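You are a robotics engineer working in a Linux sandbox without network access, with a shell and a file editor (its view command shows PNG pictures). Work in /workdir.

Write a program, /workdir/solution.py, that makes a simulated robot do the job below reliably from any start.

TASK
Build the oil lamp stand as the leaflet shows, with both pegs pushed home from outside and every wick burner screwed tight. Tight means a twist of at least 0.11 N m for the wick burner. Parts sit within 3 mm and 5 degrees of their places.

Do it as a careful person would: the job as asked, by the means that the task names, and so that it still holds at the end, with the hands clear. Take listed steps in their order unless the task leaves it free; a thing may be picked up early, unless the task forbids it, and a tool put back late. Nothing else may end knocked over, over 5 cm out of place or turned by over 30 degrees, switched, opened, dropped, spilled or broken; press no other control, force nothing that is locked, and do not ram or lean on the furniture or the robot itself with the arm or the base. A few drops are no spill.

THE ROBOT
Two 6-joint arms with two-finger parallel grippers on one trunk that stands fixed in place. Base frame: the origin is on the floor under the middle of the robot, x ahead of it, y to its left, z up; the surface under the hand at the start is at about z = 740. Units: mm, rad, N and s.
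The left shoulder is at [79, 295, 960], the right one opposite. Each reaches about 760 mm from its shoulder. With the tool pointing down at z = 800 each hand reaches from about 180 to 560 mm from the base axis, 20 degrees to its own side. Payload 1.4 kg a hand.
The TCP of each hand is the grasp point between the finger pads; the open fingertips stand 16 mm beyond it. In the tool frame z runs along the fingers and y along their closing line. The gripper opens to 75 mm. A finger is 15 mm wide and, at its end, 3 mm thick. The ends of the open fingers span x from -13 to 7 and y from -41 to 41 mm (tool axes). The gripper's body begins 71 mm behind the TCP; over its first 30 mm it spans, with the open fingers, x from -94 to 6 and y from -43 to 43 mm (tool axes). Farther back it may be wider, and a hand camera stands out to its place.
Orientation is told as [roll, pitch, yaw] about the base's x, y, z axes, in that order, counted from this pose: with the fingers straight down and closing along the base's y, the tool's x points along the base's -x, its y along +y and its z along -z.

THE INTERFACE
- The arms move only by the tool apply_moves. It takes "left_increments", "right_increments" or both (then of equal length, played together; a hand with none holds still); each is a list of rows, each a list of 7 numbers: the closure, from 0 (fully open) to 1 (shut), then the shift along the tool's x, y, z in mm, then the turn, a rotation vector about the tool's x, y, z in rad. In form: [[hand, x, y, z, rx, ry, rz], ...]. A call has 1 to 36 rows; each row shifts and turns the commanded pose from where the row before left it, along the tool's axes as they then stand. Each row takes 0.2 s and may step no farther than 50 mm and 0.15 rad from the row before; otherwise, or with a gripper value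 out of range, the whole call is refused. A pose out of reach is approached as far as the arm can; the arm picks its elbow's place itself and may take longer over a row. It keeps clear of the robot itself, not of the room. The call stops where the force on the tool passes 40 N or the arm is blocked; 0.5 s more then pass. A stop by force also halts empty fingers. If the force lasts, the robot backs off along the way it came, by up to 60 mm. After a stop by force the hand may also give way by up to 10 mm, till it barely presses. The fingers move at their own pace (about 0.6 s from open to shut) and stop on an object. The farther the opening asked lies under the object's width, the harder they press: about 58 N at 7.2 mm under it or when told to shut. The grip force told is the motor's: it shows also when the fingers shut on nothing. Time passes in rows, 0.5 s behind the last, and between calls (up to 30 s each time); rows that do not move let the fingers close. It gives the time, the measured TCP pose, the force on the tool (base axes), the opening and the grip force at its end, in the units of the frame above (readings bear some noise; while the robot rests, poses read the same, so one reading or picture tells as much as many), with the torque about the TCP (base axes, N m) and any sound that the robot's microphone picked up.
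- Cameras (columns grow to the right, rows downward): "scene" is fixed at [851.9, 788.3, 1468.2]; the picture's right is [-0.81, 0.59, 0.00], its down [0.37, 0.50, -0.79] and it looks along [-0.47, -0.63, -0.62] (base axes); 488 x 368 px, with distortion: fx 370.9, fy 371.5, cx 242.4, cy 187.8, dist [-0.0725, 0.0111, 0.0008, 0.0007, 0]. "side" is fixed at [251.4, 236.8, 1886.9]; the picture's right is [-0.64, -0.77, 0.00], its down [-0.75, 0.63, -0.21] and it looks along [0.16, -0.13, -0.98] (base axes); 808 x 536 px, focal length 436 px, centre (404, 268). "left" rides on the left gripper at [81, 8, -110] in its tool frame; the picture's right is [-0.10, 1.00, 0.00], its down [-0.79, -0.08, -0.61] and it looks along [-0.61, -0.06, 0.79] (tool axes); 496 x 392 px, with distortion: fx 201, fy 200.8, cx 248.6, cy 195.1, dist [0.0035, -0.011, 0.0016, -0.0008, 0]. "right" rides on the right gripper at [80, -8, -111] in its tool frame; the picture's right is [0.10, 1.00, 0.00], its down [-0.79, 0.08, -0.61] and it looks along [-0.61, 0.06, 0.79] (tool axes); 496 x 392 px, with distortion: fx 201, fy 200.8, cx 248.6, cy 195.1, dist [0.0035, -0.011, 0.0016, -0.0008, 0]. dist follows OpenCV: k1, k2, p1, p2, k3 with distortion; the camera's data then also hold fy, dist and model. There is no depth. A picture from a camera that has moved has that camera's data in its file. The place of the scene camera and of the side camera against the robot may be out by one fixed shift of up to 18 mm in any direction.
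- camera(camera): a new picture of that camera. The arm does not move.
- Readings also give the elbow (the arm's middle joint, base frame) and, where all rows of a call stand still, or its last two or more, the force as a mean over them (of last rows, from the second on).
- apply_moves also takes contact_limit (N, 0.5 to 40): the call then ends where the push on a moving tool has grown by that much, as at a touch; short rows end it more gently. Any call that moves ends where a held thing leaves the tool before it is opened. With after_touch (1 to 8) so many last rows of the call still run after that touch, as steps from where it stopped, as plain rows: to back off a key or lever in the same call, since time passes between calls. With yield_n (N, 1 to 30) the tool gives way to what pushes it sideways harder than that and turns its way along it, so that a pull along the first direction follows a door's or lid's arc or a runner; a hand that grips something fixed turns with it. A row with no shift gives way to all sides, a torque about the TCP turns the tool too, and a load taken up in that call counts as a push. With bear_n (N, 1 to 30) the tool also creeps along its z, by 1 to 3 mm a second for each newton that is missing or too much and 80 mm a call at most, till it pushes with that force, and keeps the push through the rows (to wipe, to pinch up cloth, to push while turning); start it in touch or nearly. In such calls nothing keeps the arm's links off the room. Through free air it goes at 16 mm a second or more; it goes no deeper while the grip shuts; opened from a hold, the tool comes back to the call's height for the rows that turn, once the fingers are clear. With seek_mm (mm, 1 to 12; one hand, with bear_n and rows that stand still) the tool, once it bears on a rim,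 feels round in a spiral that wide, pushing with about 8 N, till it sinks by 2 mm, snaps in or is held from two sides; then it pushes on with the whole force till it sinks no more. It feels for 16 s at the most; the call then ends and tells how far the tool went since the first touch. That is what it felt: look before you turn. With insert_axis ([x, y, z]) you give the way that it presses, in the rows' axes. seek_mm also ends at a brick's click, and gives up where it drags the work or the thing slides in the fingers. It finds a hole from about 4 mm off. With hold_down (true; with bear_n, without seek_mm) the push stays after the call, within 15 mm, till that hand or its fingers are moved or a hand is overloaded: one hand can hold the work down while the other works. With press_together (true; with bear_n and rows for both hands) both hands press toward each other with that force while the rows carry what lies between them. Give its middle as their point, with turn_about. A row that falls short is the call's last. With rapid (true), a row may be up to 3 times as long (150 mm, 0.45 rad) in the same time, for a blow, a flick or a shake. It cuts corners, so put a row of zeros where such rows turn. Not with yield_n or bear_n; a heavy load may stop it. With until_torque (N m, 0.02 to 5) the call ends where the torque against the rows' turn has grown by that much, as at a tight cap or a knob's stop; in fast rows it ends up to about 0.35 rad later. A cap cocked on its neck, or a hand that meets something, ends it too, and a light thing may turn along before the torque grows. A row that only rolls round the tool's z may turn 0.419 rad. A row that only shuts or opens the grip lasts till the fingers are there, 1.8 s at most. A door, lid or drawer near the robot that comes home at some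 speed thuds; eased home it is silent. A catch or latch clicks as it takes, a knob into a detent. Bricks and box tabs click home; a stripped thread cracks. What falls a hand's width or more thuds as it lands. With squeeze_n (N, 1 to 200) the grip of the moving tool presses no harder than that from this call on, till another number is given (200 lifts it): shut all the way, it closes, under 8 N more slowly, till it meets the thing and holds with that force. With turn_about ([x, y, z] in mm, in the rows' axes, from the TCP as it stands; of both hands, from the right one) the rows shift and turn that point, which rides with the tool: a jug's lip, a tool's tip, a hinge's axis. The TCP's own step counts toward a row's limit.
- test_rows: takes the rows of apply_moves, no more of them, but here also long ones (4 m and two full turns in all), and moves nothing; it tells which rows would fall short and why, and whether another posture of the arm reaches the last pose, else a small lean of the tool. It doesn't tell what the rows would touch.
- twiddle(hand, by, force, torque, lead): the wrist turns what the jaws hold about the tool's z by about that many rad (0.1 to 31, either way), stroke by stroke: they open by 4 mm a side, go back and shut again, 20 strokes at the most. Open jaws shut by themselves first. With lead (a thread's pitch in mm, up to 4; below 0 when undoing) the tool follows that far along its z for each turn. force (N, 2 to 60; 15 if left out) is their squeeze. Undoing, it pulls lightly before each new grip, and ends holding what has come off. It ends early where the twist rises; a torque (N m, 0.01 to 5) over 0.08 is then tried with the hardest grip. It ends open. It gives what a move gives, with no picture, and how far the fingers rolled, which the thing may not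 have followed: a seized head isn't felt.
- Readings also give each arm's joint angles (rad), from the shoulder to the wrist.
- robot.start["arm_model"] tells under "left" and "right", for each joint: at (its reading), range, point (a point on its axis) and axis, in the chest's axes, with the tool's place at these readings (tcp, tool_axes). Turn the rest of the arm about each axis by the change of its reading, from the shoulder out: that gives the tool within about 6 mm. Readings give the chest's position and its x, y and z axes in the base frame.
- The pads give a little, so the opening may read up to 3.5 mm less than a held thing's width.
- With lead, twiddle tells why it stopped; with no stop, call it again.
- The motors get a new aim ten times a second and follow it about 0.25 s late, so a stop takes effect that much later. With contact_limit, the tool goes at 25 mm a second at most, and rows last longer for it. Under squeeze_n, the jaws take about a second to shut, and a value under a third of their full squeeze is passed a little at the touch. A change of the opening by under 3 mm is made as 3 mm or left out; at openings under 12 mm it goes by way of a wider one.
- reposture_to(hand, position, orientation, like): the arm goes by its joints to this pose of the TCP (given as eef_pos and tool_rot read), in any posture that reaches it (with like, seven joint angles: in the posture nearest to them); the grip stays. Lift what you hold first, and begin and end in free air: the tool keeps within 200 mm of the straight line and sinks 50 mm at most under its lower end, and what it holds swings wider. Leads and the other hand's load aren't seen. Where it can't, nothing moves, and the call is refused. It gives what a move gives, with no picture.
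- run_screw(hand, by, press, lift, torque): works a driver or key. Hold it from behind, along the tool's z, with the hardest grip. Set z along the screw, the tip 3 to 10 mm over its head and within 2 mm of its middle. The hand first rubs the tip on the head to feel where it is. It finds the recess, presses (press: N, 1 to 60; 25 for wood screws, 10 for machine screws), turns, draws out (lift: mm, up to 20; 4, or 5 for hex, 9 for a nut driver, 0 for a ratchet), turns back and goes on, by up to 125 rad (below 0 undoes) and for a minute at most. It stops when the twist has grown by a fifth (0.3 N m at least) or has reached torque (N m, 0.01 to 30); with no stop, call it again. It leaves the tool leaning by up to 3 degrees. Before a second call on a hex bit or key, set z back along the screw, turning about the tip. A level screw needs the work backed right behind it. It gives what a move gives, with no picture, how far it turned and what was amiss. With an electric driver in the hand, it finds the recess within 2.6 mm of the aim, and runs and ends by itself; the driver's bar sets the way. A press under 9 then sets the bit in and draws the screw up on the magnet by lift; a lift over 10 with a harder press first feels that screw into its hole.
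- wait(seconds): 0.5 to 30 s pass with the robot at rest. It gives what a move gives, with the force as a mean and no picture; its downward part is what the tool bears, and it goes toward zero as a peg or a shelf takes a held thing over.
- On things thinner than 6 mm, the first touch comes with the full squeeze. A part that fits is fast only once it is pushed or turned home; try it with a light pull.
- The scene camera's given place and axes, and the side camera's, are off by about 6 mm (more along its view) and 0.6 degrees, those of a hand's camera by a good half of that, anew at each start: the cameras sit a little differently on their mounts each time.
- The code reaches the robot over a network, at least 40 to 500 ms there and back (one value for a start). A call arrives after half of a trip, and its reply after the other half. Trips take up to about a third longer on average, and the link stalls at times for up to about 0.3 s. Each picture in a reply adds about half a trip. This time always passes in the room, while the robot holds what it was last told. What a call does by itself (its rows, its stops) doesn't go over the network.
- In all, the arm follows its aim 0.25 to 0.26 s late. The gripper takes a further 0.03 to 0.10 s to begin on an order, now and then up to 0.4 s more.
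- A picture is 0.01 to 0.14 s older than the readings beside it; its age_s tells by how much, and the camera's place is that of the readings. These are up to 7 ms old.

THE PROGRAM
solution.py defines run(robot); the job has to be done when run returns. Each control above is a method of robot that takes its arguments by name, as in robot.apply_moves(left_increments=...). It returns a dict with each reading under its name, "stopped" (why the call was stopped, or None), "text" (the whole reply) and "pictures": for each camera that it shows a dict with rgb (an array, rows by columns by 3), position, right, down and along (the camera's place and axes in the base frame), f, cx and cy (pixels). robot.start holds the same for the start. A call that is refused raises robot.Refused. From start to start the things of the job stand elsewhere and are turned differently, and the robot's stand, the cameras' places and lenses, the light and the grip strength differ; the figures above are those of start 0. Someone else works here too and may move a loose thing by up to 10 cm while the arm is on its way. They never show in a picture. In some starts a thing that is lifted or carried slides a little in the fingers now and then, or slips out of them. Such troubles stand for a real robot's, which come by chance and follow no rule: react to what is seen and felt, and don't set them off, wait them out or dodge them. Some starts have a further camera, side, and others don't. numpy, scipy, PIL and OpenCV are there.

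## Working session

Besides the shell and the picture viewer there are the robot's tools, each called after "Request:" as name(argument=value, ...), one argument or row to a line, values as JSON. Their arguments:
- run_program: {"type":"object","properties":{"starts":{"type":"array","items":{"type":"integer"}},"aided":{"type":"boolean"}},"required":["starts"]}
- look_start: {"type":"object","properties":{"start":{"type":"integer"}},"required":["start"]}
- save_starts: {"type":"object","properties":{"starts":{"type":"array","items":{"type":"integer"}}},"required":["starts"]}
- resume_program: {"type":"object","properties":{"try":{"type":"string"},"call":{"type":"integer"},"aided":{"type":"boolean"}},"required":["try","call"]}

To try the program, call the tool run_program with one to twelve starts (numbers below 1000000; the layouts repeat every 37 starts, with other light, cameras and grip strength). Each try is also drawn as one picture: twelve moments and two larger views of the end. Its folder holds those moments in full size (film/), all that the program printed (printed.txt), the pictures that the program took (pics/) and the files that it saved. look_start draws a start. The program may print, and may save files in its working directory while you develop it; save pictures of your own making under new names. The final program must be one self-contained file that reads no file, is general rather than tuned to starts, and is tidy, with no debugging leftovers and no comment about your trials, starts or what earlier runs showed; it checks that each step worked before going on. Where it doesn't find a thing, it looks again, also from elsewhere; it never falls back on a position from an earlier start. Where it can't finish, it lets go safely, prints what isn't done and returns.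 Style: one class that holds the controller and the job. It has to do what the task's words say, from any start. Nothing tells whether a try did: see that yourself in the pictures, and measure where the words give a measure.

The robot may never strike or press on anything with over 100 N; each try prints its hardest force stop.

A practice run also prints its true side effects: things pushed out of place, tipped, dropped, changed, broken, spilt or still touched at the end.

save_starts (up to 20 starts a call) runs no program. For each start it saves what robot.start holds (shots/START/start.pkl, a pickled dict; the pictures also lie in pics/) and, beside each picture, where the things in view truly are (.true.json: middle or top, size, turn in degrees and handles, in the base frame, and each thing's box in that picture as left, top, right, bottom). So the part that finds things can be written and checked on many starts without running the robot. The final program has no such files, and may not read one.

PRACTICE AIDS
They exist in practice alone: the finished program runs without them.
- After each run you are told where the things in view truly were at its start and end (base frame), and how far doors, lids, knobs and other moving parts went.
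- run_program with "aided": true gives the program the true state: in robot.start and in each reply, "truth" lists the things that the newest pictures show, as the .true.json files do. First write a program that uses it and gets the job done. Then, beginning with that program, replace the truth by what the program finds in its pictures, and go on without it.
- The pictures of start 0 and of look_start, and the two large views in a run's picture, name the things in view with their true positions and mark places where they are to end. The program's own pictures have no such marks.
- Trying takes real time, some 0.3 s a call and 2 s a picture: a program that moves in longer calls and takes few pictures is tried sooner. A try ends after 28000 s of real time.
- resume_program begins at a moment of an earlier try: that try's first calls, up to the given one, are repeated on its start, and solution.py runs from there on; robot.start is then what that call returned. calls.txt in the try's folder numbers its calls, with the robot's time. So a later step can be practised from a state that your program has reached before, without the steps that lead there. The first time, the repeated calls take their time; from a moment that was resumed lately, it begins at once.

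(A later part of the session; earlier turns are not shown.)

```bash
cd /workdir && cat src/c_est.py
```

```text
# ---------------------------------------------------------------- controller and job

OFFSETS = np.array([9, 7, 6, 35, 35, 40]) * 1e-3  # how far the joints' zeros may be out
GIVE = np.array([0, -2, -1, -19, -4, 0]) * 1e-3  # how they usually yield to the hand's weight
PLAY = np.array([1.2, 1.2, 1.5, 2.5, 2.5, 3.0]) * 1e-3  # joint error that no calibration explains
MODEL_ERROR = spread(0.12, 0.0012)
STANDOFF = 45.0  # how far the hand stops short of a part
SLACK, SNUG = 9.0, 5.0  # how far each finger stays beside a part on the table, and on the stand
LIFT = 15 * Z
PITCH = 2.0
MOST_LAG = 128.0  # the robot stops a tool that is much farther than this from its command
# Where each hand looks over the table from: x, y, heading and tilt.
LOOKOUTS = [(320, 190, -0.3, 0.1), (300, 130, -0.9, 0.1), (420, 140, -0.6, 0.25), (510, 200, -0.25, 0.25),
            (490, 430, 0, 0.2), (330, 520, 0.8, 0.15), (270, 300, 0.9, 0.05), (300, 390, 0.1, 0.1)]
SQUEEZE = {"post": 40, "rail": 45, "peg": 45, "green": 25, "yellow": 25, "burner": 30, "chimney": 12,
           "finial": 35}


class Setback(Exception):
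    """A step did not go as planned."""


class LampStand:
    """The controller of both arms, and the job."""

    def __init__(self, robot):
        self.robot, self.reading = robot, robot.start
        self.random = np.random.default_rng(0)
        self.covariance, self.nodes, self.things = np.zeros((0, 0)), [], []
        self.steps, self.mapped, self.upset = leaflet(), False, False
        self.hints, self.losses, self.mishaps = [], [], []
        self.peg_pushes = 0
        self.table_top = 40.0 * (np.abs(CELLS[:, :, 0, :2] - [475, 0]) < [275, 620]).all(-1)
        self.note_clutter(170.0 * (CELLS[:, :, 0, 0] > 200))
        self.arms = [self.new_arm("left", 1), self.new_arm("right", -1)]
        for arm in self.arms:
            self.calibrate_camera(self.view(arm, robot.start["pictures"][arm.name]))

    # ------------------------------------------------------------ estimation

    def new_node(self, covariance, **fields):
        """Adds six unknowns to the filter: a frame on a parent, or one value for each joint."""
        count = len(self.covariance)
        self.covariance = np.pad(self.covariance, (0, 6))
        self.covariance[count:, count:] = covariance
        self.nodes.append(Record(at=slice(count, count + 6), **fields))
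        return self.nodes[-1]

    def new_arm(self, name, side):
        """An arm of unknown errors. These are known to leave the TCP true at its home place."""
        read_pose = self.read_pose(name)
        arm = Record(name=name, side=side, joints=backward(side, aimed([310, 300 * side, 960], 0, 0)),
                     mount=inverse(read_pose) @ camera_pose(self.reading["pictures"][name]),
                     table=np.float32([-0.15, 0.09]), lead=np.array([-STICTION, STICTION]),
                     closure=0.0, load=None, parked=False, in_doubt=False)
        arm.offset, arm.give, arm.play = (
            self.new_node(np.diag(size ** 2), value=mean)
            for size, mean in ((OFFSETS, np.zeros(6)), (np.abs(GIVE) + 0.003, GIVE), (PLAY, np.zeros(6))))
        arm.foot = self.new_node(spread([20, 20, 8], 0.003), parent=None, frame=shift(shoulder(side)))
        arm.tool = self.new_node(spread(2, 0.012), parent=arm, frame=np.eye(4))
        arm.camera = self.new_node(spread([2.5, 2, 3.5], 0.005), parent=arm.tool, frame=arm.mount)
        arm.image = self.new_node(spread(0, 0), parent=None, frame=np.eye(4))  # of what it holds
        tool, slopes = self.locate(arm.tool)
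        information = np.diag([0.4, 0.4, 0.4, 0, 0, 0])
        self.update(slopes, information, information @ difference(forward(side, arm.joints), tool))
        self.note_joints(arm, backward(side, read_pose))
        arm.aim = arm.joints.copy()
        return arm

    def true_joints(self, arm, joints):
        return joints + arm.offset.value + arm.play.value + arm.give.value * sag(joints)

    def locate(self, node):
        """The pose of a node in the room, and how it depends on the filter's unknowns."""
        if node is None:
            return np.eye(4), np.zeros((6, len(self.covariance)))
        is_arm = hasattr(node, "joints")
        parent, slopes = self.locate(node.foot if is_arm else node.parent)
        if is_arm:
            joints = self.true_joints(node, node.joints)
            frame = parent @ shift(-shoulder(node.side)) @ forward(node.side, joints)
            turns = jacobian(node.side, joints)
            own = [(node.offset, turns), (node.play, turns),
                   (node.give, turns * sag(joints))]
        else:
            frame, own = parent @ node.frame, [(node, np.eye(6))]
        slopes = lever(frame[:3, 3] - parent[:3, 3]) @ slopes
        for unknown, effect in own:
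            slopes[:, unknown.at] += twice(parent[:3, :3]) @ effect
        return frame, slopes

    def where(self, node):
        return self.locate(node)[0]

    def relative(self, node, other):
        """The pose of a node, and how its place against another node depends on the unknowns."""
        (frame, slopes), (origin, others) = self.locate(node), self.locate(other)
        return frame, slopes - lever(frame[:3, 3] - origin[:3, 3]) @ others

    def update(self, slopes, information, pull):
        """One Kalman step, with a measurement in information form."""
        cross = self.covariance @ slopes.T
        gain = cross @ np.linalg.inv(np.eye(6) + information @ (slopes @ cross + MODEL_ERROR))
        self.covariance -= gain @ information @ cross.T
        self.covariance = (self.covariance + self.covariance.T) / 2
        steps = gain @ pull
        for node in self.nodes:
            if hasattr(node, "value"):
                node.value = node.value + steps[node.at]
            else:
                node.frame = nudged(node.frame, steps[node.at])

    def loosen(self, node, covariance):
        """Makes a node less certain, by a covariance in the room's axes."""
        axes = twice(self.where(node.parent)[:3, :3])
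        self.covariance[node.at, node.at] += axes.T @ covariance @ axes

    def attach(self, node, parent):
        """Lets a node ride on another from now on, where it now is."""
        frame, slopes = self.relative(node, parent)
        origin = self.where(parent)
        change = np.eye(len(self.covariance))
        change[node.at] = twice(origin[:3, :3].T) @ slopes
        self.covariance = change @ self.covariance @ change.T
        node.parent, node.frame = parent, inverse(origin) @ frame

    def assume(self, node, parent, frame, covariance):
        """Forgets where a node was and puts it at a frame on a parent."""
        self.covariance[node.at], self.covariance[:, node.at] = 0, 0
        node.parent, node.frame = parent, frame
        self.loosen(node, covariance)

    def note_joints(self, arm, joints):
        """Takes over new joint readings; the play changes as the joints travel."""
        travel = np.abs(joints - arm.joints)
        kept = np.exp(-travel / 0.4 - travel.sum() / 1.5)
        arm.joints, arm.play.value = joints, arm.play.value * kept
        self.covariance[arm.play.at] *= kept[:, None]
        self.covariance[:, arm.play.at] *= kept
        self.covariance[arm.play.at, arm.play.at] += np.diag((1 - kept ** 2) * PLAY ** 2)

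    def new_thing(self, kind, frame, covariance):
        thing = self.new_node(covariance, kind=kind, shape=SHAPES[kind], parent=None, frame=frame,
                              eyes=[], trusted=False, misses=0, votes=0, seen=None, seat=None, way_out=LIFT)
        self.things.append(thing)
        return thing

    def unseat(self, thing):
        if thing.seat:
            thing.seat.thing, thing.seat.done, thing.seat = None, False, None

    def forget(self, thing):
        for node in self.nodes:
            if getattr(node, "parent", None) is thing:
                self.attach(node, None)
        self.unseat(thing)
        self.things.remove(thing)
        self.nodes.remove(thing)
        self.covariance = np.delete(np.delete(self.covariance, thing.at, 0), thing.at, 1)
        for index, node in enumerate(self.nodes):
            node.at = slice(6 * index, 6 * index + 6)

    def sure(self, kind):
        """The parts of a kind that were seen from enough places."""
        return [thing for thing in self.things if thing.kind == kind and thing.trusted]

    def missing(self):
        return [kind for kind, count in COUNTS.items() if len(self.sure(kind)) < count]

    # ------------------------------------------------------------ seeing

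    def gap(self, arm):
        return float(self.reading[arm.name + "_finger_gap"])

    def picture(self, arm):
        return self.robot.camera(camera=arm.name)["pictures"][arm.name]

    def view(self, arm, picture):
        """The view that a picture of a hand camera gives, with both hands masked out."""
        self.note_joints(arm, backward(arm.side, camera_pose(picture) @ inverse(arm.mount)))
        view = view_of(picture, self.where(arm.camera))
        view.arm, tool, gap = arm, self.where(arm.tool), self.gap(arm)
        slider = np.array([[7, 23, -68.5], [7, -35, -68.5], [7, -35, -90], [7, 23, -90]]) + gap / 2 * Y
        housing = np.array([[-5, -44, -72], [-5, 44, -72], [-5, 50, -130], [-5, -50, -130]])
        for corners in (*on_fingers(FINGER, gap), slider * [1, arm.side, 1], housing):
            fill(view.covered, project(view, apply(tool, corners)))
        other = self.other(arm)
        for *centre, radius in np.column_stack(self.balls(other, other.joints, self.gap(other))):
            away = depth(view, np.array(centre))
            if away > 40:
                cv2.circle(view.covered, np.rint(project(view, np.array(centre))).astype(int).tolist(),
                           int((radius + 6) * view.focal[0] / away), 1, -1)
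        view.covered = widened(view.covered, 3)
        self.note_table(view)
        return view

    def note_table(self, view):
        """Finds the blue of the table, which all other colours are counted from."""
        grid = np.mgrid[220:760:10, -480:480:10, TABLE:TABLE + 1].reshape(3, -1).T
        values = read(view.chroma, project(view, grid)[:, None])[:, 0]
        values = values[in_sight(view, grid) & (values[:, 1] - values[:, 0] > 0.14)]
        if len(values) > 150:
            view.arm.table = np.median(values, 0)
        view.table = view.arm.table

    def calibrate_camera(self, view):
        """Finds where the camera sits on the hand, from the outline of the fingers."""
        frame, slopes = self.relative(view.arm.tool, view.arm.camera)
        bare = Record(**{**vars(view), "covered": np.zeros_like(view.covered)})
        found = fit(bare, finger_shape(self.gap(view.arm)), frame,
                    slopes @ self.covariance @ slopes.T + MODEL_ERROR, solids_of([]), self.random)
        if found and found.support > 0.6:
            self.update(slopes, found.information / 4, found.pull / 4)

    def blockers(self, but):
        """What can hide a thing: the shelf and all other things, except glass in a hand."""
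        clear = [arm.load for arm in self.arms if arm.load and arm.load.kind == "chimney"]
        return solids_of(self.bodies(but, *clear) + [SHELF])

    def match(self, view, thing, doubt=0):
        """Fits one thing to a view, within its own uncertainty and some further doubt."""
        view.frame = self.where(view.arm.camera)
        frame, slopes = self.relative(view.arm.image if thing is view.arm.load else thing, view.arm.camera)
        covariance = slopes @ self.covariance @ slopes.T + MODEL_ERROR + doubt
        found = fit(view, thing.shape, frame, covariance, self.blockers(thing), self.random)
        if found:
            found.slopes = slopes
            found.good = (found.support > (0.5 if np.all(doubt == 0) else 0.58) and found.weakest > 0.35
                          and (found.colour > 0.3 or thing.trusted and found.support > 0.65 > 2 * found.bare)
                          and found.step @ np.linalg.solve(covariance, found.step) < 25
                          and found.count * found.support > 14)
        return found

    def measure(self, view, thing, doubt=0):
        """Lets the filter learn from a thing in a view, if it is there."""
        found = thing.seen = self.match(view, thing, doubt)
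        if not (found and found.good):
            return False
        self.loosen(thing, np.zeros((6, 6)) + 4 * doubt)
        self.update(found.slopes, found.information, found.pull)
        view.frame = self.where(view.arm.camera)
        if found.support > 0.62 and found.share > 0.5:
            thing.misses = 0
            if all(np.linalg.norm(view.frame[:3, 3] - eye) > 60 for eye in thing.eyes):
                thing.eyes = thing.eyes[-4:] + [view.frame[:3, 3]]
                thing.trusted |= len(thing.eyes) >= (5 if self.toppled(thing) else 2 + (thing.kind == "chimney"))
        if thing.parent is None and thing.kind == "finial" and self.upright(thing):
            self.orient(view, thing)
        if thing.parent is None and thing.kind in ("post", "green", "yellow", "burner") and self.toppled(thing):
            self.reverse(view, thing)
        return True

    def reverse(self, view, thing):
        """Turns a lying part end for end if its outline in all views so far suggests so."""
        middle = shift(thing.shape.solids[0, :3])
        other = thing.frame @ middle @ spin(np.pi * X) @ inverse(middle)
        match = (0.5 - likeness(view, "cloth")) * (1 - (view.covered | silhouette(view, self.bodies(thing))))
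        now, then = (match[silhouette(view, [(thing.shape, frame)]) > 0].sum() for frame in (thing.frame, other))
        thing.votes += now - then
        if thing.votes < 0:
            thing.frame, thing.votes = other, -thing.votes

    def orient(self, view, finial):
        """Turns the finial as its outline in all views so far suggests; edges alone may mislead."""
        frames = shift(finial.frame[:3, 3]) @ turns(36)[:18]
        match = (likeness(view, finial.shape.colour) - 0.5) * (1 - view.covered)
        finial.votes = finial.votes + np.array(
            [match[silhouette(view, [(finial.shape, frame)]) > 0].sum() for frame in frames])
        best = frames[finial.votes.argmax()]
        if abs(best[:3, 0] @ finial.frame[:3, 1]) > 0.25:
            finial.frame = best
            self.loosen(finial, spread(0, [0, 0, 0.15]))

    def sliding(self, thing, size, turn):
        """The doubt about a thing that may have been moved along what it rests on."""
        return spread([size, size, 0], [0, 0, turn * (thing.kind not in ROUND or not self.upright(thing))])

    def upright(self, thing):
        return abs(self.where(thing)[2, 2]) > 0.9

    def toppled(self, thing):
        """Whether a part rests in a way that is unusual for it."""
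        return thing.kind != "finial" and self.upright(thing) == (thing.kind == "peg")

    def state(self):
        return self.covariance.copy(), [dict(vars(node)) for node in self.nodes]

    def restore(self, state):
        self.covariance = state[0].copy()
        for node, fields in zip(self.nodes, state[1]):
            vars(node).update(fields)

    def track(self, view):
        """Measures all things in a view. In doubt, the match that most of them agree with counts."""
        sizes = []
        for thing in self.things:
            points = apply(self.where(thing), thing.shape.skin)
            sizes.append(in_sight(view, points).sum() / np.linalg.norm(points - view.frame[:3, 3], axis=1).mean())
            thing.seen = None
        things = [self.things[index] for index in np.argsort(sizes)[::-1] if sizes[index] > 0.01]
        slopes = [self.relative(thing, view.arm.camera)[1][:3] for thing in things]
        if all(np.trace(each @ self.covariance @ each.T) < 7 ** 2 for each in slopes[:3]):
            for thing in things:
                self.measure(view, thing)
            return
        start, outcomes = self.state(), []
        for first in sorted(things, key=lambda thing: thing.kind in ("base", "rail", "chimney"))[:6]:
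            self.restore(start)
            rest = [thing for thing in [first] + [thing for thing in things if thing is not first]
                    if not self.measure(view, thing)]
            rest = [thing for thing in rest if not self.measure(view, thing) and self.amiss(thing)]
            outcomes.append((sum(thing.seen.support for thing in things if self.found(thing)), self.state()))
            if len(rest) <= len(things) / 6:
                break
        self.restore(max(outcomes, key=lambda each: each[0])[1])
        view.frame = self.where(view.arm.camera)

    def found(self, thing):
        return bool(thing.seen and thing.seen.good)

    def amiss(self, thing):
        """Whether the last view should have shown a thing well, and did not."""
        return bool(thing.seen and not thing.seen.good and thing.seen.share > 0.6 and thing.seen.count > 18)

    def weed(self, view):
        """Follows the loose parts that have shifted, and forgets those that are not there."""
        for thing in list(filter(self.amiss, self.things)):
            bare = thing.seen.bare
            if not thing.trusted:
                self.lose(thing)
            elif thing.parent is None and not self.measure(view, thing, self.sliding(thing, 3, 0.05)):
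                thing.misses += 6 if bare > 0.75 else 3 if bare > 0.5 else 0.5
                if thing.misses > 5 and thing.kind not in ("base", "rail"):
                    self.lose(thing)
        for thing in sorted(self.things, key=lambda thing: len(thing.eyes)):
            if thing.seen and thing.parent is None and thing.kind not in ("base", "rail") and self.clashes(thing):
                self.forget(thing)

    def clashes(self, thing):
        points = apply(self.where(thing), np.vstack([thing.shape.skin, thing.shape.solids[:, :3]]))
        return distance(points, solids_of(self.bodies(thing))).min() < -5

    def lose(self, thing):
        """Forgets a part. If it was ever well seen, the search for it begins at that place."""
        if len(thing.eyes) > 1:
            self.losses.append(self.where(thing)[:3, 3])
        self.forget(thing)

    def guess(self, view, kinds, patch, ignored):
        """Adds the part that explains a patch best, if one does."""
        guesses = sorted(((overlap, kind, frame) for kind in kinds
                          for overlap, frame in propose(view, kind, patch, ignored, TABLE) if overlap > 0.5),
                         key=lambda each: -each[0])
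        best, choice = 0.66, None
        for overlap, kind, rest in guesses[:4]:
            blind = kind == "finial" and rest[2, 2] > 0.9  # the patch may not show how it is turned
            for frame in rest @ turns(10)[:5 if blind else 1]:
                thing = self.new_thing(kind, frame, spread(0.1, 0.002))
                away = np.linalg.norm((frame - view.frame)[:3, 3])
                found = self.match(view, thing, self.sliding(thing, away / 50, 0.2 if blind else 0.12))
                if (found and found.good and np.linalg.eigvalsh(found.information[:2, :2])[0] > 0.05
                        and not self.clashes(thing)):
                    score = found.support + (overlap - 0.75) / 4 - 0.1 * self.toppled(thing)
                    if score > best:
                        best, choice = score, (kind, nudged(frame, found.step * [1, 1, 0, 0, 0, 1]))
                self.forget(thing)
        if choice:
            thing = self.new_thing(*choice, spread(0.1, 0.002))
            self.measure(view, thing, self.sliding(thing, 4, 0.1))
        elif guesses:
            self.hints.insert(0, guesses[0][2][:3, 3])

    def discover(self, view):
        """Looks for the missing parts among the patches that no known part accounts for."""
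        for colour in COLOURS:
            kinds = [kind for kind in self.missing() if SHAPES[kind].colour == colour]
            if not kinds:
                continue
            known = widened(silhouette(view, self.bodies()), 2)
            ignored = known | view.covered
            if {"base", "rail"} <= {thing.kind for thing in self.things}:
                ignored |= backdrop(view, known)
            for patch in patches(view, colour, ignored):
                self.guess(view, kinds, patch, ignored)
        for thing in list(self.things):
            if not thing.trusted and thing.kind not in self.missing():
                self.forget(thing)

    def stand(self):
        """The base and all that is seated on it."""
        return [seat.thing for seat in self.seats() if seat.thing]

    def follow_stand(self, view):
        """Measures all things in a view, and looks farther round if the stand is not where it was."""
        start, stand, outcomes = self.state(), self.stand(), []
        for size in (0, 8, 30):
            self.restore(start)
            if size:
                self.loosen(stand[0], self.sliding(stand[0], size, size / 250))
            self.track(view)
            if sum(map(self.amiss, stand)) <= sum(map(self.found, stand)):
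                return
            outcomes.append(self.state())
        self.restore(outcomes[0])
        view.frame = self.where(view.arm.camera)

    def look(self, arm, picture=None):
        view = self.view(arm, picture or self.picture(arm))
        self.follow_stand(view)
        view.found, view.amiss = sum(map(self.found, self.things)), sum(map(self.amiss, self.things))
        self.weed(view)
        self.discover(view)
        return view

    def note_clutter(self, heights):
        """Keeps the distance of each cell from the unknown things, which stand this high."""
        near = distance(CELLS[:, :, 1].reshape(-1, 3), solids_of(self.bodies())) < 10
        self.heights = heights * ~near.reshape(heights.shape)
        empty = CELLS[..., 2] >= TABLE + self.heights[..., None]
        empty[-1, -1, 0] = False
        self.clutter = np.float32(ndimage.distance_transform_edt(empty) * CELL - CELL)
```

```bash
cd /workdir && cat src/d_mov.py; cat dev/live.py; cat dev/y3.py
```

```text
    # ------------------------------------------------------------ reach and clearance

    def other(self, arm):
        return self.arms[arm is self.arms[0]]

    def reach(self, arm, tools, spare=0.03):
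        """The joint readings that truly put the tool at these poses; NaN where none do."""
        foot = arm.foot.frame @ shift(-shoulder(arm.side))
        true = backward(arm.side, inverse(foot) @ tools @ inverse(arm.tool.frame))
        joints = true - arm.offset.value - arm.play.value
        for _ in range(2):
            joints = joints + true - self.true_joints(arm, joints)
        inside = ((joints > LOWEST + spare) & (joints < HIGHEST - spare)).all(-1)
        return np.where((inside & (joints[..., 2] > 0.38 + 2 * spare))[..., None], joints, np.nan)

    def frames(self, arm, joints):
        """The true displacement of the links, and the true pose of the tool."""
        foot = arm.foot.frame @ shift(-shoulder(arm.side))
        frames = foot @ links(arm.side, self.true_joints(arm, joints))
        return frames, frames[..., 5, :, :] @ TOOL @ arm.tool.frame

    def balls(self, arm, joints, gap, load=None):
        """Centres and radii of balls that cover the arm, and what it carries."""
        frames, tool = self.frames(arm, joints)
        hand = [hand_balls(gap)]
        if load:
            hand.append(np.pad(apply(load.frame, load.shape.skin), ((0, 0), (0, 1))))
        groups = [(tool, np.concatenate(hand))]
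        groups += [(frames[..., index, :, :], rows) for index, rows in LINK_BALLS.items()]
        return (np.concatenate([apply(frame, rows[:, :3]) for frame, rows in groups], -2),
                np.concatenate([rows[:, 3] for _, rows in groups]))

    def bodies(self, *but):
        return [(thing.shape, self.where(thing)) for thing in self.things if thing not in but]

    def clearance(self, arm, joints, gap, solids, load=None):
        """For each posture, the least room between the arm and anything else."""
        centres, radii = self.balls(arm, joints, gap, load)
        points, hand = centres.reshape(-1, 3), hand_balls(gap)
        room = np.minimum(distance(points, solids), points[:, 2] - TABLE + 2)
        room = np.minimum(room, sample(self.clutter, points))
        as_read = apply(forward(arm.side, joints), hand[:, :3])  # by this the robot guards itself
        guard = distance(as_read.reshape(-1, 3), solids_of(TRUNK)).reshape(as_read.shape[:-1])
        return np.minimum((room.reshape(centres.shape[:-1]) - radii).min(-1),
                          (guard - hand[:, 3]).min(-1))

    def limbs(self, arm, margin):
        """An arm as a few coarse bodies."""
        centres, radii = self.balls(arm, arm.joints, self.gap(arm))
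        fingers = apply(self.where(arm.tool), np.array([[-20, 0, -35]]))[0]
        return [(Record(solids=[np.r_[centre, [radius + margin] * 3, 1]]), np.eye(4))
                for centre, radius in [*zip(centres, radii), (fingers, 30)] if radius > 15]

    def obstacles(self, arm):
        """All that a moving arm has to keep off: the things, the trunk and the other arm."""
        return solids_of(self.bodies(arm.load) + TRUNK + self.limbs(self.other(arm), 15))

    def route(self, arm, goal, gap):
        """Postures that lead the arm to a goal, clear of everything."""
        solids, ends = self.obstacles(arm), np.array([arm.joints, goal])
        tools = self.frames(arm, ends)[1]
        inward = unit((shoulder(arm.side) - tools[:, :3, 3]) * [1, 1, 0])
        moves = [shift(up * Z + back * inward) @ tools
                 for up in (25, 60, 110, 170, 240) for back in (0, 50, 120, 200)]
        swings = self.random.uniform(*np.sort(ends[:, 0]) + [-0.3, 0.3], 40) * -arm.side
        places = shoulder(arm.side) + apply(spin(swings[:, None] * Z), self.random.uniform(
            [[220, 0, -60]], [[520, 0, 160]], (40, 1, 3)))[:, 0]
        moves.append(aimed(places, swings, self.random.uniform(0, 0.9, 40)))
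        stops = self.reach(arm, np.concatenate(moves))
        stops = stops[np.isfinite(stops[:, 0])]
        margin = 22.0
        stops = np.concatenate([ends, stops[self.clearance(arm, stops, gap, solids, arm.load) > 8]])
        tight = np.minimum(self.clearance(arm, ends, gap, solids, arm.load) - 2, margin)
        costs = np.linalg.norm((stops[:, None] - stops) * SWEEP, axis=-1) + 15
        checked = {}
        for least in (margin, 8.0, 3.0):
            open_costs = costs.copy()
            for _ in range(120):
                before = csgraph.dijkstra(open_costs, indices=1, return_predecessors=True)[1]
                if before[0] < 0:
                    break
                way = [0]
                while way[-1] != 1:
                    way.append(before[way[-1]])
                for leg in zip(way, way[1:]):
                    if leg not in checked:
                        postures = np.linspace(*stops[list(leg)], int(costs[leg] / 10) + 2)
                        away = np.linalg.norm((postures[:, None] - ends) * SWEEP, axis=-1)
                        checked[leg] = (self.clearance(arm, postures, gap, solids, arm.load),
                                        (tight + 0.15 * away).min(1))
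                    room, allowed = checked[leg]
                    if (room < np.minimum(allowed, least)).any():
                        open_costs[leg] = open_costs[leg[::-1]] = np.inf
                        break
                else:
                    return stops[way]
        raise Setback("no clear way for the %s arm" % arm.name)

    # ------------------------------------------------------------ moving

    def read_pose(self, name):
        turn = Rotation.from_euler("xyz", self.reading[name + "_tool_rot"]).as_matrix()
        return pose(turn, self.reading[name + "_eef_pos"]) @ DOWN

    def take(self, reply):
        self.reading = reply
        for arm in self.arms:
            joints = backward(arm.side, self.read_pose(arm.name))
            told = np.delete(reply[arm.name + "_joint angles"], 2)
            self.note_joints(arm, joints if np.abs(joints - told).max() < 0.003 else told)
        return reply

    def send(self, aims, **options):
        """Plays lists of commanded postures, one list for each arm that is to move.

        Gives the reason if the robot stopped on the way.
        """
        paths = [np.vstack([arm.aim, path]) for arm, path in aims]
        while True:
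            rows = [rows_between(forward(arm.side, path)) for (arm, _), path in zip(aims, paths)]
            long = np.flatnonzero(np.max([np.linalg.norm(each.reshape(-1, 2, 3), axis=2) / [48, 0.145]
                                          for each in rows], (0, 2)) > 1)
            if not len(long):
                break
            paths = [np.insert(path, long + 1, (path[long] + path[long + 1]) / 2, 0) for path in paths]
        for first in range(0, len(rows[0]), 36):
            for (arm, _), path, each in zip(aims, paths, rows):
                options[arm.name + "_increments"] = [[arm.closure, *row]
                                                     for row in each[first:first + 36].tolist()]
                arm.aim = path[:first + 37][-1]
            if reason := self.take(self.robot.apply_moves(**options))["stopped"]:
                for arm, _ in aims:
                    self.relax(arm)
                return reason
        return None

    def with_lead(self, arm, path):
        """Commands that make the joints follow a path although they stick."""
        pull, result = np.zeros(6), []
        for step, joints in zip(np.diff(path, axis=0, prepend=[arm.joints]), path):
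            pull = np.clip(pull + step / 0.0012, -1, 1)
            result.append(joints + arm.lead.mean(0) + pull * (arm.lead[1] - arm.lead[0]) / 2)
        arm.pull = pull
        return np.clip(result, LOWEST + 0.003, HIGHEST - 0.003)

    def follow(self, ways, pace, learn=True):
        """Moves arms together along lists of postures, at so many mm a row at most."""
        lengths = np.max([np.linalg.norm(np.diff(way, axis=0) * SWEEP, axis=1) for _, way in ways], 0)
        marks = np.r_[0, np.cumsum(lengths + 1e-6)]
        time = np.linspace(0, 1, int(1.5 * marks[-1] / pace) + 3)[1:]
        share = np.r_[time * time * (3 - 2 * time), 1]
        aims = [(arm, self.with_lead(arm, np.column_stack(
            [np.interp(share * marks[-1], marks, column) for column in np.transpose(way)])))
            for arm, way in ways]
        if reason := self.send(aims):
            raise Setback(reason)
        for arm, way in ways if learn else ():
            short = way[-1] - arm.joints
            if np.abs(short).max() > 0.014:
                self.relax(arm)
            else:
                arm.lead = arm.lead + short * (0.1 + 0.3 * np.array([arm.pull < -0.9, arm.pull > 0.9]))
                arm.lead = np.clip(arm.lead, [-2 * STICTION, 0 * STICTION], [0 * STICTION, 2 * STICTION])

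    def relax(self, arm):
        """Commands the arm to be just where it is, after a call that changed its command."""
        arm.aim = arm.joints + arm.lead.mean(0)
        tool = forward(arm.side, arm.aim)
        self.take(self.robot.reposture_to(
            hand=arm.name, position=tool[:3, 3].tolist(), like=np.insert(arm.aim, 2, 0).tolist(),
            orientation=Rotation.from_matrix((tool @ DOWN)[:3, :3]).as_euler("xyz").tolist()))

    def through(self, arm, tools):
        """The present posture, and those that take the tool on through these poses."""
        way = self.reach(arm, tools, spare=0.0)
        if np.isnan(way).any():
            raise Setback("out of the %s arm's reach" % arm.name)
        return np.vstack([arm.joints, way])

    def glide(self, arm, tool, pace=12.0, learn=True):
        self.follow([(arm, self.through(arm, between(self.where(arm.tool), tool)))], pace, learn)

    def travel(self, arm, tool, gap=None, alone=True):
        if alone:
            self.park(self.other(arm))
        arm.parked, goal = False, self.reach(arm, tool, spare=0.0)
        if np.isnan(goal).any():
            raise Setback("out of the %s arm's reach" % arm.name)
        cramped = gap and self.clearance(arm, arm.joints, gap, self.obstacles(arm)) < 4
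        if gap is not None and not cramped:
            arm.closure = 1 - gap / OPENING
        self.follow([(arm, self.route(arm, goal, self.gap(arm) if gap is None or cramped else gap))], 35.0)
        if cramped:
            self.fingers([arm], gap)

    def park(self, arm):
        if not arm.parked:
            self.travel(arm, aimed([290, 430 * arm.side, 1000], 0.2 * arm.side, 0.15), OPENING, alone=False)
            arm.parked = True

    def miss(self, arm, tool, point=np.eye(4)):
        """The step that a point on the tool still has to make for the tool to be at a pose."""
        return difference(tool @ point, self.where(arm.tool) @ point)

    def settle(self, arm, tool, tolerance, point=np.eye(4), tries=4):
        """Corrects the tool's pose till a point on it is within a tolerance; counts the moves."""
        for count in range(tries):
            if np.linalg.norm(self.miss(arm, tool, point) * [1, 1, 0.5, 25, 25, 25]) < tolerance:
                return count
            self.glide(arm, tool)
        return tries

    def fingers(self, arms, gap, **options):
        for arm in arms:
            arm.closure = float(np.clip(1 - gap / OPENING, 0, 1))
        self.send([(arm, [arm.aim] * 4) for arm in arms], **options)

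    def loaded(self, arm, joints, wrench):
        """The command that makes the arm, in a posture, bear on something with a force and torque."""
        torques = wrench @ jacobian(arm.side, self.true_joints(arm, joints))
        bend = torques / STIFFNESS
        return joints + arm.lead.mean(0) + bend + np.clip(bend / 0.01, -1, 1) * STICTION

    def press(self, pushes):
        """Pushes with (arm, force, point) for a moment, and eases off again."""
        aims = []
        for arm, force, point in pushes:
            wrench = np.r_[force, np.cross(point - self.where(arm.tool)[:3, 3], force)]
            aims.append((arm, [self.loaded(arm, arm.joints, share * wrench)
                               for share in (0.2, 0.4, 0.6, 0.8, 1, 1)]))
        self.send(aims)
        self.send([(arm, np.linspace(arm.aim, arm.joints + arm.lead.mean(0), 4)[1:])
                   for arm, _, _ in pushes])

from dbg import *
import os,glob,traceback,functools
LIMIT=3000;JOBFILE=LampStand.build.__code__.co_filename;JOBEND=LampStand.finish.__code__.co_firstlineno+12
class Live(LampStand):
    def ev(s,*t):
        with open('ev.txt','a') as f: print(f"{s.robot.n+s.__dict__.get('n0',0):4d} {s.reading['clock']:6.1f}",*t,file=f)
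    def setback(s,e):
        s.ev('SETBACK',type(e).__name__,str(e)[:200],'>'.join(f.name for f in traceback.extract_tb(e.__traceback__) if f.lineno<JOBEND and f.filename==JOBFILE))
        if not isinstance(e,Setback): s.ev(traceback.format_exc())
    def nm(s,t): return t.kind+str(F(s.where(t)[:3,3],0))
    def look(s,a,picture=None):
        v=super().look(a,picture)
        if not s.__dict__.get('mapping'):
            n=s.robot.n+s.__dict__.get('n0',0);who=[f.name for f in traceback.extract_stack()[:-1] if f.lineno<JOBEND and f.filename==JOBFILE][-3:]
            os.makedirs('o',exist_ok=True);cv2.imwrite(f'o/{n}.jpg',overlay(s,v,2,label=f'{n} {a.name} '+'>'.join(who)),[1,80])
            L=a.load;x=''
            if L: x=f' load {L.kind} '+(f'sup{L.seen.support:.2f} n{L.seen.count} col{L.seen.colour:.2f} w{L.seen.weakest:.2f} step{F(L.seen.step*[1,1,1,57,57,57])}' if L.seen else 'unseen')
            s.ev('  look',a.name[0],'>'.join(who[-2:]),f'{v.found}/{v.amiss}',[f'{t.kind}:{t.seen.support:.2f}/{t.seen.colour:.2f}/{t.seen.weakest:.2f}/b{t.seen.bare:.1f}' for t in s.things if s.amiss(t)] or '',x)
        return v
    def take(s,r):
        if r['stopped']: s.ev('  STOP',r['stopped'],txt(r)[:160])
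        if s.__dict__.get('first',0) is None: s.first=[r[a.name+'_force'] for a in s.arms if not a.parked]
        return super().take(r)
    def relax(s,a):
        s.ev('  relax',a.name[0],sys._getframe(1).f_code.co_name,F((a.aim-a.joints)*1e3,0));super().relax(a)
    def map_out(s,t):
        s.mapping=True;v=super().map_out(t);s.mapping=False;s.ev('map',np.sum([(q.found,q.amiss) for q in v],0));return v
    def measure(s,v,t,doubt=0):
        c=sys._getframe(1).f_code.co_name;r=super().measure(v,t,doubt)
        if c=='check_load': s.ev('  SLID',t.kind,F(t.seen.step[:3]),round(t.seen.support,2))
        return r
    def witness(s,a):
        t=a.load;b=t.frame
        try: super().witness(a)
        finally: s.ev('  WITNESS',t.kind,D(t.frame@shift(20*Z),b@shift(20*Z)))
    def track(s,v):
        super().track(v)
        if sys._getframe(1).f_code.co_name=='witness':
            n=s.robot.n+s.__dict__.get('n0',0);cv2.imwrite(f'o/{n}.jpg',overlay(s,v,2,label=f'{n} witness'),[1,80]);t=s.other(v.arm).load
            s.ev('  wit',t.seen and f'{t.seen.good} sup{t.seen.support:.2f} n{t.seen.count} w{t.seen.weakest:.2f}')
    def squeeze_pegs(s,p):
        s.pushers=p
        try: r=super().squeeze_pegs(p)
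        finally: s.pushers=None
        s.ev('  left',round(r,1));return r
    def reverse(s,v,t):
        b=t.frame;super().reverse(v,t)
        if t.frame is not b: s.ev('  REVERSED',s.nm(t),round(t.votes))
    def stroke(s,a,tools,f,p):
        L=sys._getframe(1).f_locals;z=s.pinches()[a.side<0];s.first=None;tw=super().stroke(a,tools,f,p)
        s.ev(f'  stroke h{L["height"]:.2f} f{f} tw{tw} turned{L["seat"].turned:.1f} beyond{L["seat"].beyond:.1f} F{s.first} d{F(s.pinches()[a.side<0]-z)}');return tw
    def survey(s):
        super().survey();s.ev('survey',len(s.things),'missing',s.missing())
        if not s.missing(): pickle.dump((s.table_top,s.heights,[(t.kind,s.where(t)) for t in s.things]),open('lay.pkl','wb'))
    def ck(s):
        n=s.robot.n+s.__dict__.get('n0',0);d={k:v for k,v in vars(s).items() if k not in('robot','clutter')};d['n0']=n
        pickle.dump(d,open(f'ck_{n}_{s.reading["clock"]:.2f}.pkl','wb'));s.ev('CK',n)
    def advance(s,step):
        if s.robot.n>LIMIT: raise KeyboardInterrupt('limit')
        s.ck();t0=time.process_time()
        try: super().advance(step)
        except Exception as e:
            s.setback(e);raise
    def carry_out(s,m):
        g=s.where(m.thing)@m.turn@m.grip;e=m.end.frame@m.grip;tl=lambda g:round(np.degrees(np.arccos(-g[2,2])))
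        s.ev('MOVE',s.nm(m.thing),m.arm.name,'->','seat' if m.end.seat else 'stop',F(m.end.frame[:3,3],0),'w',m.width,'tilt',tl(g),tl(e));super().carry_out(m)
    def shut_on(s,arms,t,w):
        try: super().shut_on(arms,t,w)
        finally: s.ev('  shut',[s.gap(a) for a in arms],w)
    def O(s,t,seat): return F(s.offset(t,seat)*[1,1,1,57.3,57.3,57.3])
    def sink(s,a,seat,h,lift=0):
        b=s.O(a.load,seat);super().sink(a,seat,h,lift);s.ev('  sink',h,lift,b,s.O(a.load,seat),s.reading[a.name+'_force'])
    def feel_round(s,a,seat,d):
        b=s.O(a.load,seat);super().feel_round(a,seat,d);s.ev('  feel',b,s.O(a.load,seat))
    def enter(s,a,seat):
        s.cur=seat
        try: super().enter(a,seat)
        finally: s.cur=None
    def glide(s,a,tool,pace=12.,learn=True):
        c=s.__dict__.get('cur');b=c and pace==5 and s.O(a.load,c)
        super().glide(a,tool,pace,learn)
        if b: s.ev('  tap rim',c.rim,b[:3],s.O(a.load,c),'up',round(s.seat_pose(c)[2,0]))
    def confirm(s,t,seat):
        b=s.O(t,seat)
        try: super().confirm(t,seat)
        finally: s.ev('  confirm',t.kind,b,s.O(t,seat))
    def move_rail(s,rail,*fr,**k):
        super().move_rail(rail,*fr,**k);s.ev('  rail',F(s.rail_ends(rail,s.steps[2][0])),s.O(rail,s.steps[2][0])[3],[s.reading[a.name+'_force'] for a in s.arms])
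    def press(s,p):
        b=[s.where(a.tool) for a,_,_ in p];super().press(p)
        s.ev('  press',[(round(np.linalg.norm(f)),F((s.where(a.tool)-q)[:3,3]@unit(f))) for (a,f,_),q in zip(p,b)],[F(s.miss(e.arm,s.seat_pose(e.seat)@e.frame)[:3]@-e.out) for e in s.__dict__.get('pushers') or []])
    def push_pegs(s,seats):
        s.ev('PUSH',[s.O(q.thing,q) for q in seats])
        try: super().push_pegs(seats)
        finally: s.ev('  pushed',[s.O(q.thing,q) for q in seats])
    def screw(s,seat): s.ev('SCREW',s.nm(seat.thing));super().screw(seat)
    def screwing_grip(s,b):
        r=super().screwing_grip(b);s.ev('  grip',r[0].name,'tilt',round(np.degrees(np.arccos(-r[1].frame[2,2]))),F(r[2:],2));return r
    def rescue(s,step):
        m=super().rescue(step)
        if m: s.ev('RESCUE')
        return m
    def fit_rail(s,*a): s.ev('RAIL');super().fit_rail(*a)
    def lose(s,t): s.ev('  LOSE',s.nm(t),sys._getframe(1).f_code.co_name);super().lose(t)
    def recover(s):
        s.ev('RECOVER')
        try: super().recover()
        except Exception as e:
            s.setback(e);raise
        s.ev('  missing',s.missing())
class Un(pickle.Unpickler):
    def find_class(s,m,n): return Record if n=='Record' else super().find_class(m,n)
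def unpick(p): return Un(open(p,'rb')).load()
import types
Record.__module__='jobrec';sys.modules['jobrec']=types.SimpleNamespace(Record=Record)
def load(path,robot,cls=Live):
    j=cls.__new__(cls);j.__dict__.update(unpick(path));j.robot=robot
    for t in j.things: t.shape=SHAPES[t.kind];t.seen=None;vars(t).setdefault('way_out',LIFT)
    for q,n in zip(j.seats(),[q for st in leaflet() for q in st]): vars(q).update({k:v for k,v in vars(n).items() if k not in('on','thing','done') and(k not in('tries','turned','beyond') or k not in vars(q))})
    for k,v in dict(mapped=True,mishaps=[],peg_pushes=0,losses=[]).items(): vars(j).setdefault(k,v)
    for a in j.arms: vars(a).setdefault('in_doubt',False)
    j.note_clutter(j.heights);return j
def run(robot,cls=Live):
    c=robot.start['clock']
    if c>0:
        P=glob.glob(f'/workdir/runs/*_start{startno()}*/ck_*_*.*.pkl');P=[p for p in P if abs(float(p[:-4].split('_')[-1])-c)<12]
        p=min(P,key=lambda p:np.abs(np.subtract(*[r['left_eef_pos']+r['right_eef_pos'] for r in(unpick(p)['reading'],robot.start)])).sum())
        j=load(p,Tap(robot),cls);j.ev('resumed',p)
    else: j=cls(Tap(robot))
    try: j.build();j.finish()
    except BaseException: j.ev(traceback.format_exc());print(traceback.format_exc()[-600:])
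    j.ev('END',[q.kind for q in j.seats() if not q.done]);j.ck()
from y import *
import live,glob
j=live.load(glob.glob(f'/workdir/runs/{sys.argv[1]}/ck_{sys.argv[2]}_*')[0],None,LampStand)
for t in j.loose(sys.argv[3]):
    print(t.kind,F(j.where(t)[:3,3]),F(j.where(t)[:3,2],2));why(j,t,j.bodies(t),4)
    st=j.start_of(t,j.bodies(t));print(np.round(st.best.min(1),1))
    st=j.start_of(t,j.bodies(*j.loose()));print(np.round(st.best.min(1),1))
print([(t.kind,F(j.where(t)[:2,3],0)) for t in j.things if j.where(t)[0,3]<300])
```

```bash
cd /workdir && cat dev/y.py; cat dev/dry.py; grep -v "  look\|  relax\| CK " runs/034_start137/ev.txt | grep "MOVE\|SETB\|RESC\|RAIL\|LOSE" | cut -c1-200 | head -40; ./py dev/y3.py 034_start137 272 peg
```

```text
from dry import *
def why(j,t,bodies,top=3):
    G=GRIPS[t.kind];tools=j.where(t)@SYMMETRIES[t.kind]@np.array([g.frame for g in G])[:,None];R=[]
    for a in j.arms:
        Q=j.reach(a,np.stack([tools,tools@shift(-18*Z),tools@shift(-STANDOFF*Z),shift(LIFT)@tools]));ok=np.isfinite(Q[...,0])
        print(' ',a.name,'reach by stage',ok.sum((1,2)),'all',ok.all(0).sum())
        for i,k in np.argwhere(ok.all(0)&(tools[...,2,2]<.1)):
            w=G[i].width;best=(99,)
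            for st,gap in((0,min(w+18,75)),(0,w),(1,min(w+18,75)),(2,min(w+18,75)),(3,w)):
                c,r=j.balls(a,Q[st,i,k],gap)
                for n,d in(('trunk',distance(c,solids_of(TRUNK))),('things',distance(c,solids_of(bodies))),('table',c[:,2]-TABLE+2),('clutter',sample(j.clutter,c))):
                    m=(d-r).argmin();best=min(best,(round(float((d-r)[m]),1),n,st,int(r[m]),F(c[m],0)))
            R.append((best,a.name[0],w,F(tools[i,k,:3,2],2),F(tools[i,k,:3,0],1),F(Q[0,i,k],2)))
    for x in sorted(R,reverse=True)[:top]: print('   ',str(x).replace('.0,',',').replace('.0]',']'))
if __name__=='__main__':
  for r,k,p in eval(sys.argv[1]):
    j=make(r);j.advance(j.steps[0]);t=min(kinds(j,k),key=lambda t:np.linalg.norm(j.where(t)[:2,3]-p));print(r,k,p);why(j,t,j.bodies(*j.loose(),*j.sure('rail')),2)
def near(j,a,q,gap,lim=15):
    C,R=j.balls(a,q,gap);T=j.frames(a,q)[1];o=[]
    for k,dd in [(t.kind,distance(C,solids_of([(t.shape,j.where(t))]))) for t in j.things]+[('trunk',distance(C,solids_of(TRUNK))),('clutter',sample(j.clutter,C))]:
        i=(dd-R).argmin()
        if dd[i]-R[i]<lim: o.append((k,F(dd[i]-R[i]),F(apply(inverse(T),C[i][None])[0],0)))
    return F(T[:3,3],0),F(T[:3,2],2),F(T[:3,0],2),F(q,2),o
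from dbg import *
import os,traceback
class Refused(Exception): pass
class Dry(LampStand):
    def init(s,L):
        s.reading=dict(s.reading);s.out=[];s.worst=[];s.L=L;s.gaps={a.name:75. for a in s.arms};s.npic=0;s.nmove=0
        for a in s.arms: a.lead=a.lead*0
    def survey(s): s.mapped=True
    def calibrate_camera(s,v): pass
    def view(s,a,p): pass
    def gap(s,a): return s.gaps[a.name]
    def relax(s,a): a.aim=a.joints
    def look(s,a,picture=None):
        s.npic+=1
        for t in s.things: t.seen=Record(good=True,share=1,count=50,colour=1,support=1)
    def hunt(s): return []
    def with_lead(s,a,path): return np.array(path)
    def send(s,aims,**o):
        s.nmove+=1
        for a,p in aims: a.aim=a.joints=np.array(p[-1])
        return None
    def check_load(s,a): s.look(a)
    def follow(s,ways,pace,learn=True):
        for a,w in ways:
            if a.closure!=getattr(a,'c0',0): s.gaps[a.name]=75*(1-a.closure);a.c0=a.closure
        s.nmove+=1;who=[f.name for f in traceback.extract_stack()[:-1] if f.filename.endswith('job.py') and f.name not in('build','advance','carry_out')]
        for a,w in ways:
            P=np.concatenate([np.linspace(p,q,int(np.linalg.norm((p-q)*SWEEP)/6)+2) for p,q in zip(w,w[1:])])
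            skip=[a.load]+[t for t in s.things if t is getattr(s,'gripped',None) or ('push_pegs' in who and t.kind=='peg')]
            o=s.other(a);c,r=s.balls(o,o.joints,s.gap(o));C,R=s.balls(a,P[::3] if len(ways)==1 else P[:1],s.gap(a))
            arms=(np.linalg.norm(C[:,R>10][:,:,None]-c[r>10],axis=-1)-R[R>10][:,None]-r[r>10]).min()
            room=s.clearance(a,P,s.gap(a),solids_of(s.bodies(*skip)+TRUNK)).min()
            if room<0.5 or arms<10: s.worst.append(f'{">".join(who)}:{getattr(s,"now","")} {room:.1f}/{arms:.0f}')
        for a,w in ways: a.aim=a.joints=np.array(w[-1])
    def fingers(s,arms,gap,**o):
        for a in arms: s.gaps[a.name]=gap if gap else 30.;s.reading[a.name+'_finger_force']=0;a.closure=a.c0=1-gap/75+1e-6
        if gap: s.gripped=None
    def travel(s,a,tool,gap=None,alone=True):
        super().travel(a,tool,gap,alone)
    def shut_on(s,arms,t,widths):
        s.gripped=t
        for a,w in zip(arms,widths): s.gaps[a.name]=w;a.closure=a.c0=1.00001
    def press(s,p): pass
    def sink(s,a,seat,h,lift=0): super().sink(a,seat,max(h,seat.short))
    def glide(s,a,tool,pace=12.,learn=True):
        if a.load and sys._getframe(1).f_code.co_name=='set_down': tool=shift(2*Z)@tool
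        super().glide(a,tool,pace,learn)
    def move_rail(s,rail,*fr,pace=12.):
        if pace==8 and (inverse(s.seat_pose(s.steps[2][0]))@fr[0])[2,3]<0: fr=[shift(3*Z)@fr[0]]
        super().move_rail(rail,*fr,pace=pace)
    def stroke(s,a,tools,force,point):
        s.gripped=[t for t in s.things if t.kind=='burner' and np.linalg.norm(s.where(t)[:3,3]-point)<1][0]
        s.follow([(a,s.through(a,tools))],10);s.strokes+=1;return .25
    def witness(s,a): a.in_doubt=False
    def screw(s,seat):
        s.strokes=0;s.now='screw';super().screw(seat);s.out.append(f's{s.strokes}')
    def push_pegs(s,seats):
        s.now='push'
        for q in seats: q.thing.frame=q.frame@shift(12*Z)
        p=s.press
        def press(x):
            for a,f,_ in x:
                q=max(seats,key=lambda q:s.seat_pose(q)[1,3]*a.side);h=s.offset(q.thing,q)[2];q.thing.frame=q.frame;s.glide(a,shift(unit(f)*h)@s.where(a.tool))
        s.press=press
        try: super().push_pegs(seats)
        finally: del s.press
    def carry_out(s,m):
        s.now=m.thing.kind;g=(s.where(m.thing)@m.turn@m.grip)
        s.out.append(f'{m.thing.kind[:2]}{m.arm.name[0].upper()}{"" if m.end.seat else "*"}');super().carry_out(m)
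    def fit_rail(s,*a): s.now='rail';super().fit_rail(*a)
def make(r):
    j=Dry(Record(start=pickle.load(open(f'/workdir/shots/{r%37}/start.pkl','rb')),Refused=Refused));j.init(r)
    p=f'/workdir/v/lay{r%37}.pkl'
    if os.path.exists(p): j.table_top,h,T=pickle.load(open(p,'rb'))
    else:
        T=truth_of(r);B=T[0][1];G=CELLS[:,:,0];h=288.*((G[...,0]>B[0,3]+225)&(abs(G[...,1]-B[1,3]+20)<210))
        j.table_top=ndimage.distance_transform_edt(np.pad((G[...,0]>{394:140}.get(0,B[0,3]-290))&(abs(G[...,1])<600),1))[1:-1,1:-1]*CELL
        if r%37==22: T=[(k,f) if k!='finial' else [q for q in pickle.load(open('/workdir/v/map59.pkl','rb'))[2] if q[0]=='finial'][0] for k,f in T]
        while sum(k=='burner' for k,f in T)<4:
            S=solids_of([(SHAPES[k],f) for k,f in T]);P=np.array([[x,y,750.] for x in range(300,460,20) for y in(-420,-380,-340,340,420,380)]);T.append(('burner',shift(P[distance(P,S).argmax()]-10*Z)))
    for k,f in T: j.new_thing(k,f,spread(.1,.001)).trusted=True
    j.note_clutter(h)
    for a in j.arms: a.joints=a.aim=j.reach(a,aimed([300,390*a.side,972],.1*a.side,.1))
    return j
if __name__=='__main__':
  import io,collections
  for r in eval(sys.argv[1]):
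    j=make(r);t0=time.time();b=io.StringIO()
    try:
        with contextlib.redirect_stdout(b): j.build();j.finish()
    except Exception: traceback.print_exc()
    c=collections.Counter(b.getvalue().strip().split('\n'));W={}
    for w in j.worst: k,v=w.rsplit(' ',1);W[k]=min(W.get(k,v),v,key=lambda v:float(v.split('/')[0]))
    print(r,f'{time.time()-t0:.0f}s p{j.npic} m{j.nmove}',' '.join(j.out),'|',[(k[:70],n) for k,n in c.items() if 'built' not in k] or 'ok',W or '',flush=True)
  37   42.1   LOSE burner[643.0, -342.0, 740.0] weed
  37   42.1   LOSE chimney[419.0, -194.0, 740.0] weed
  37   42.1   LOSE chimney[469.0, -256.0, 740.0] weed
  37   62.1 RESCUE
  37   62.1 MOVE yellow[713.0, -34.0, 740.0] right -> stop [385.0, -510.0, 740.0] w 18 tilt 56 56
  41   89.5 SETBACK Setback the yellow is not where it was advance>carry_out>pick>approach>check
  47  100.0   LOSE yellow[713.0, -33.0, 740.0] weed
  50  112.2 MOVE post[716.0, 396.0, 740.0] left -> seat [547.0, 182.0, 748.0] w 24 tilt 50 50
 108  200.4 MOVE post[710.0, -99.0, 740.0] left -> seat [590.0, -172.0, 748.0] w 22 tilt 70 70
 176  303.7 RAIL
 232  382.9 MOVE peg[333.0, 166.0, 748.0] left -> seat [548.0, 174.0, 845.0] w 16 tilt 10 10
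 272  448.9 SETBACK Setback no grip reaches the peg advance>next_move
 274  464.5 SETBACK Setback no grip reaches the peg advance>next_move
 278  484.4 SETBACK Setback no grip reaches the peg advance>next_move
 280  498.9 SETBACK Setback no grip reaches the peg advance>next_move
 282  512.9 SETBACK Setback no grip reaches the peg advance>next_move
 284  526.4 SETBACK Setback no grip reaches the peg advance>next_move
 286  540.4 SETBACK Setback no grip reaches the peg advance>next_move
 288  554.3 SETBACK Setback no grip reaches the peg advance>next_move
 290  568.2 SETBACK Setback no grip reaches the peg advance>next_move
 292  581.7 SETBACK Setback no grip reaches the peg advance>next_move
 294  596.0 SETBACK Setback no grip reaches the peg advance>next_move
 296  610.3 SETBACK Setback no grip reaches the peg advance>next_move
peg [324.5, -63.7, 748.0] [0.49, -0.87, -0.0]
  left reach by stage [191 188 157 192] all 157
  right reach by stage [286 269 266 284] all 256
    ((7, 'table', 0, 0, [361, -106, 745]), 'r', 16, [-0, -0, -1], [-0.5, 0.9, 0], [0.47, 0.57, 2.05, 0.5, 1.54, 1.55])
    ((7, 'table', 0, 0, [360, -106, 745]), 'r', 16, [-0, -0, -1], [0.5, -0.9, -0], [0.74, 0.6, 2, 0.52, 1.55, -1.32])
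    ((7, 'table', 0, 0, [358, -101, 745]), 'r', 16, [-0, -0, -1], [0.5, -0.9, -0], [0.76, 0.6, 1.99, 0.53, 1.55, -1.31])
    ((7, 'table', 0, 0, [358, -102, 745]), 'r', 16, [-0, -0, -1], [-0.5, 0.9, 0], [0.49, 0.57, 2.05, 0.5, 1.54, 1.57])
[1.5 1.8]
[1.5 1.8]
[]
```

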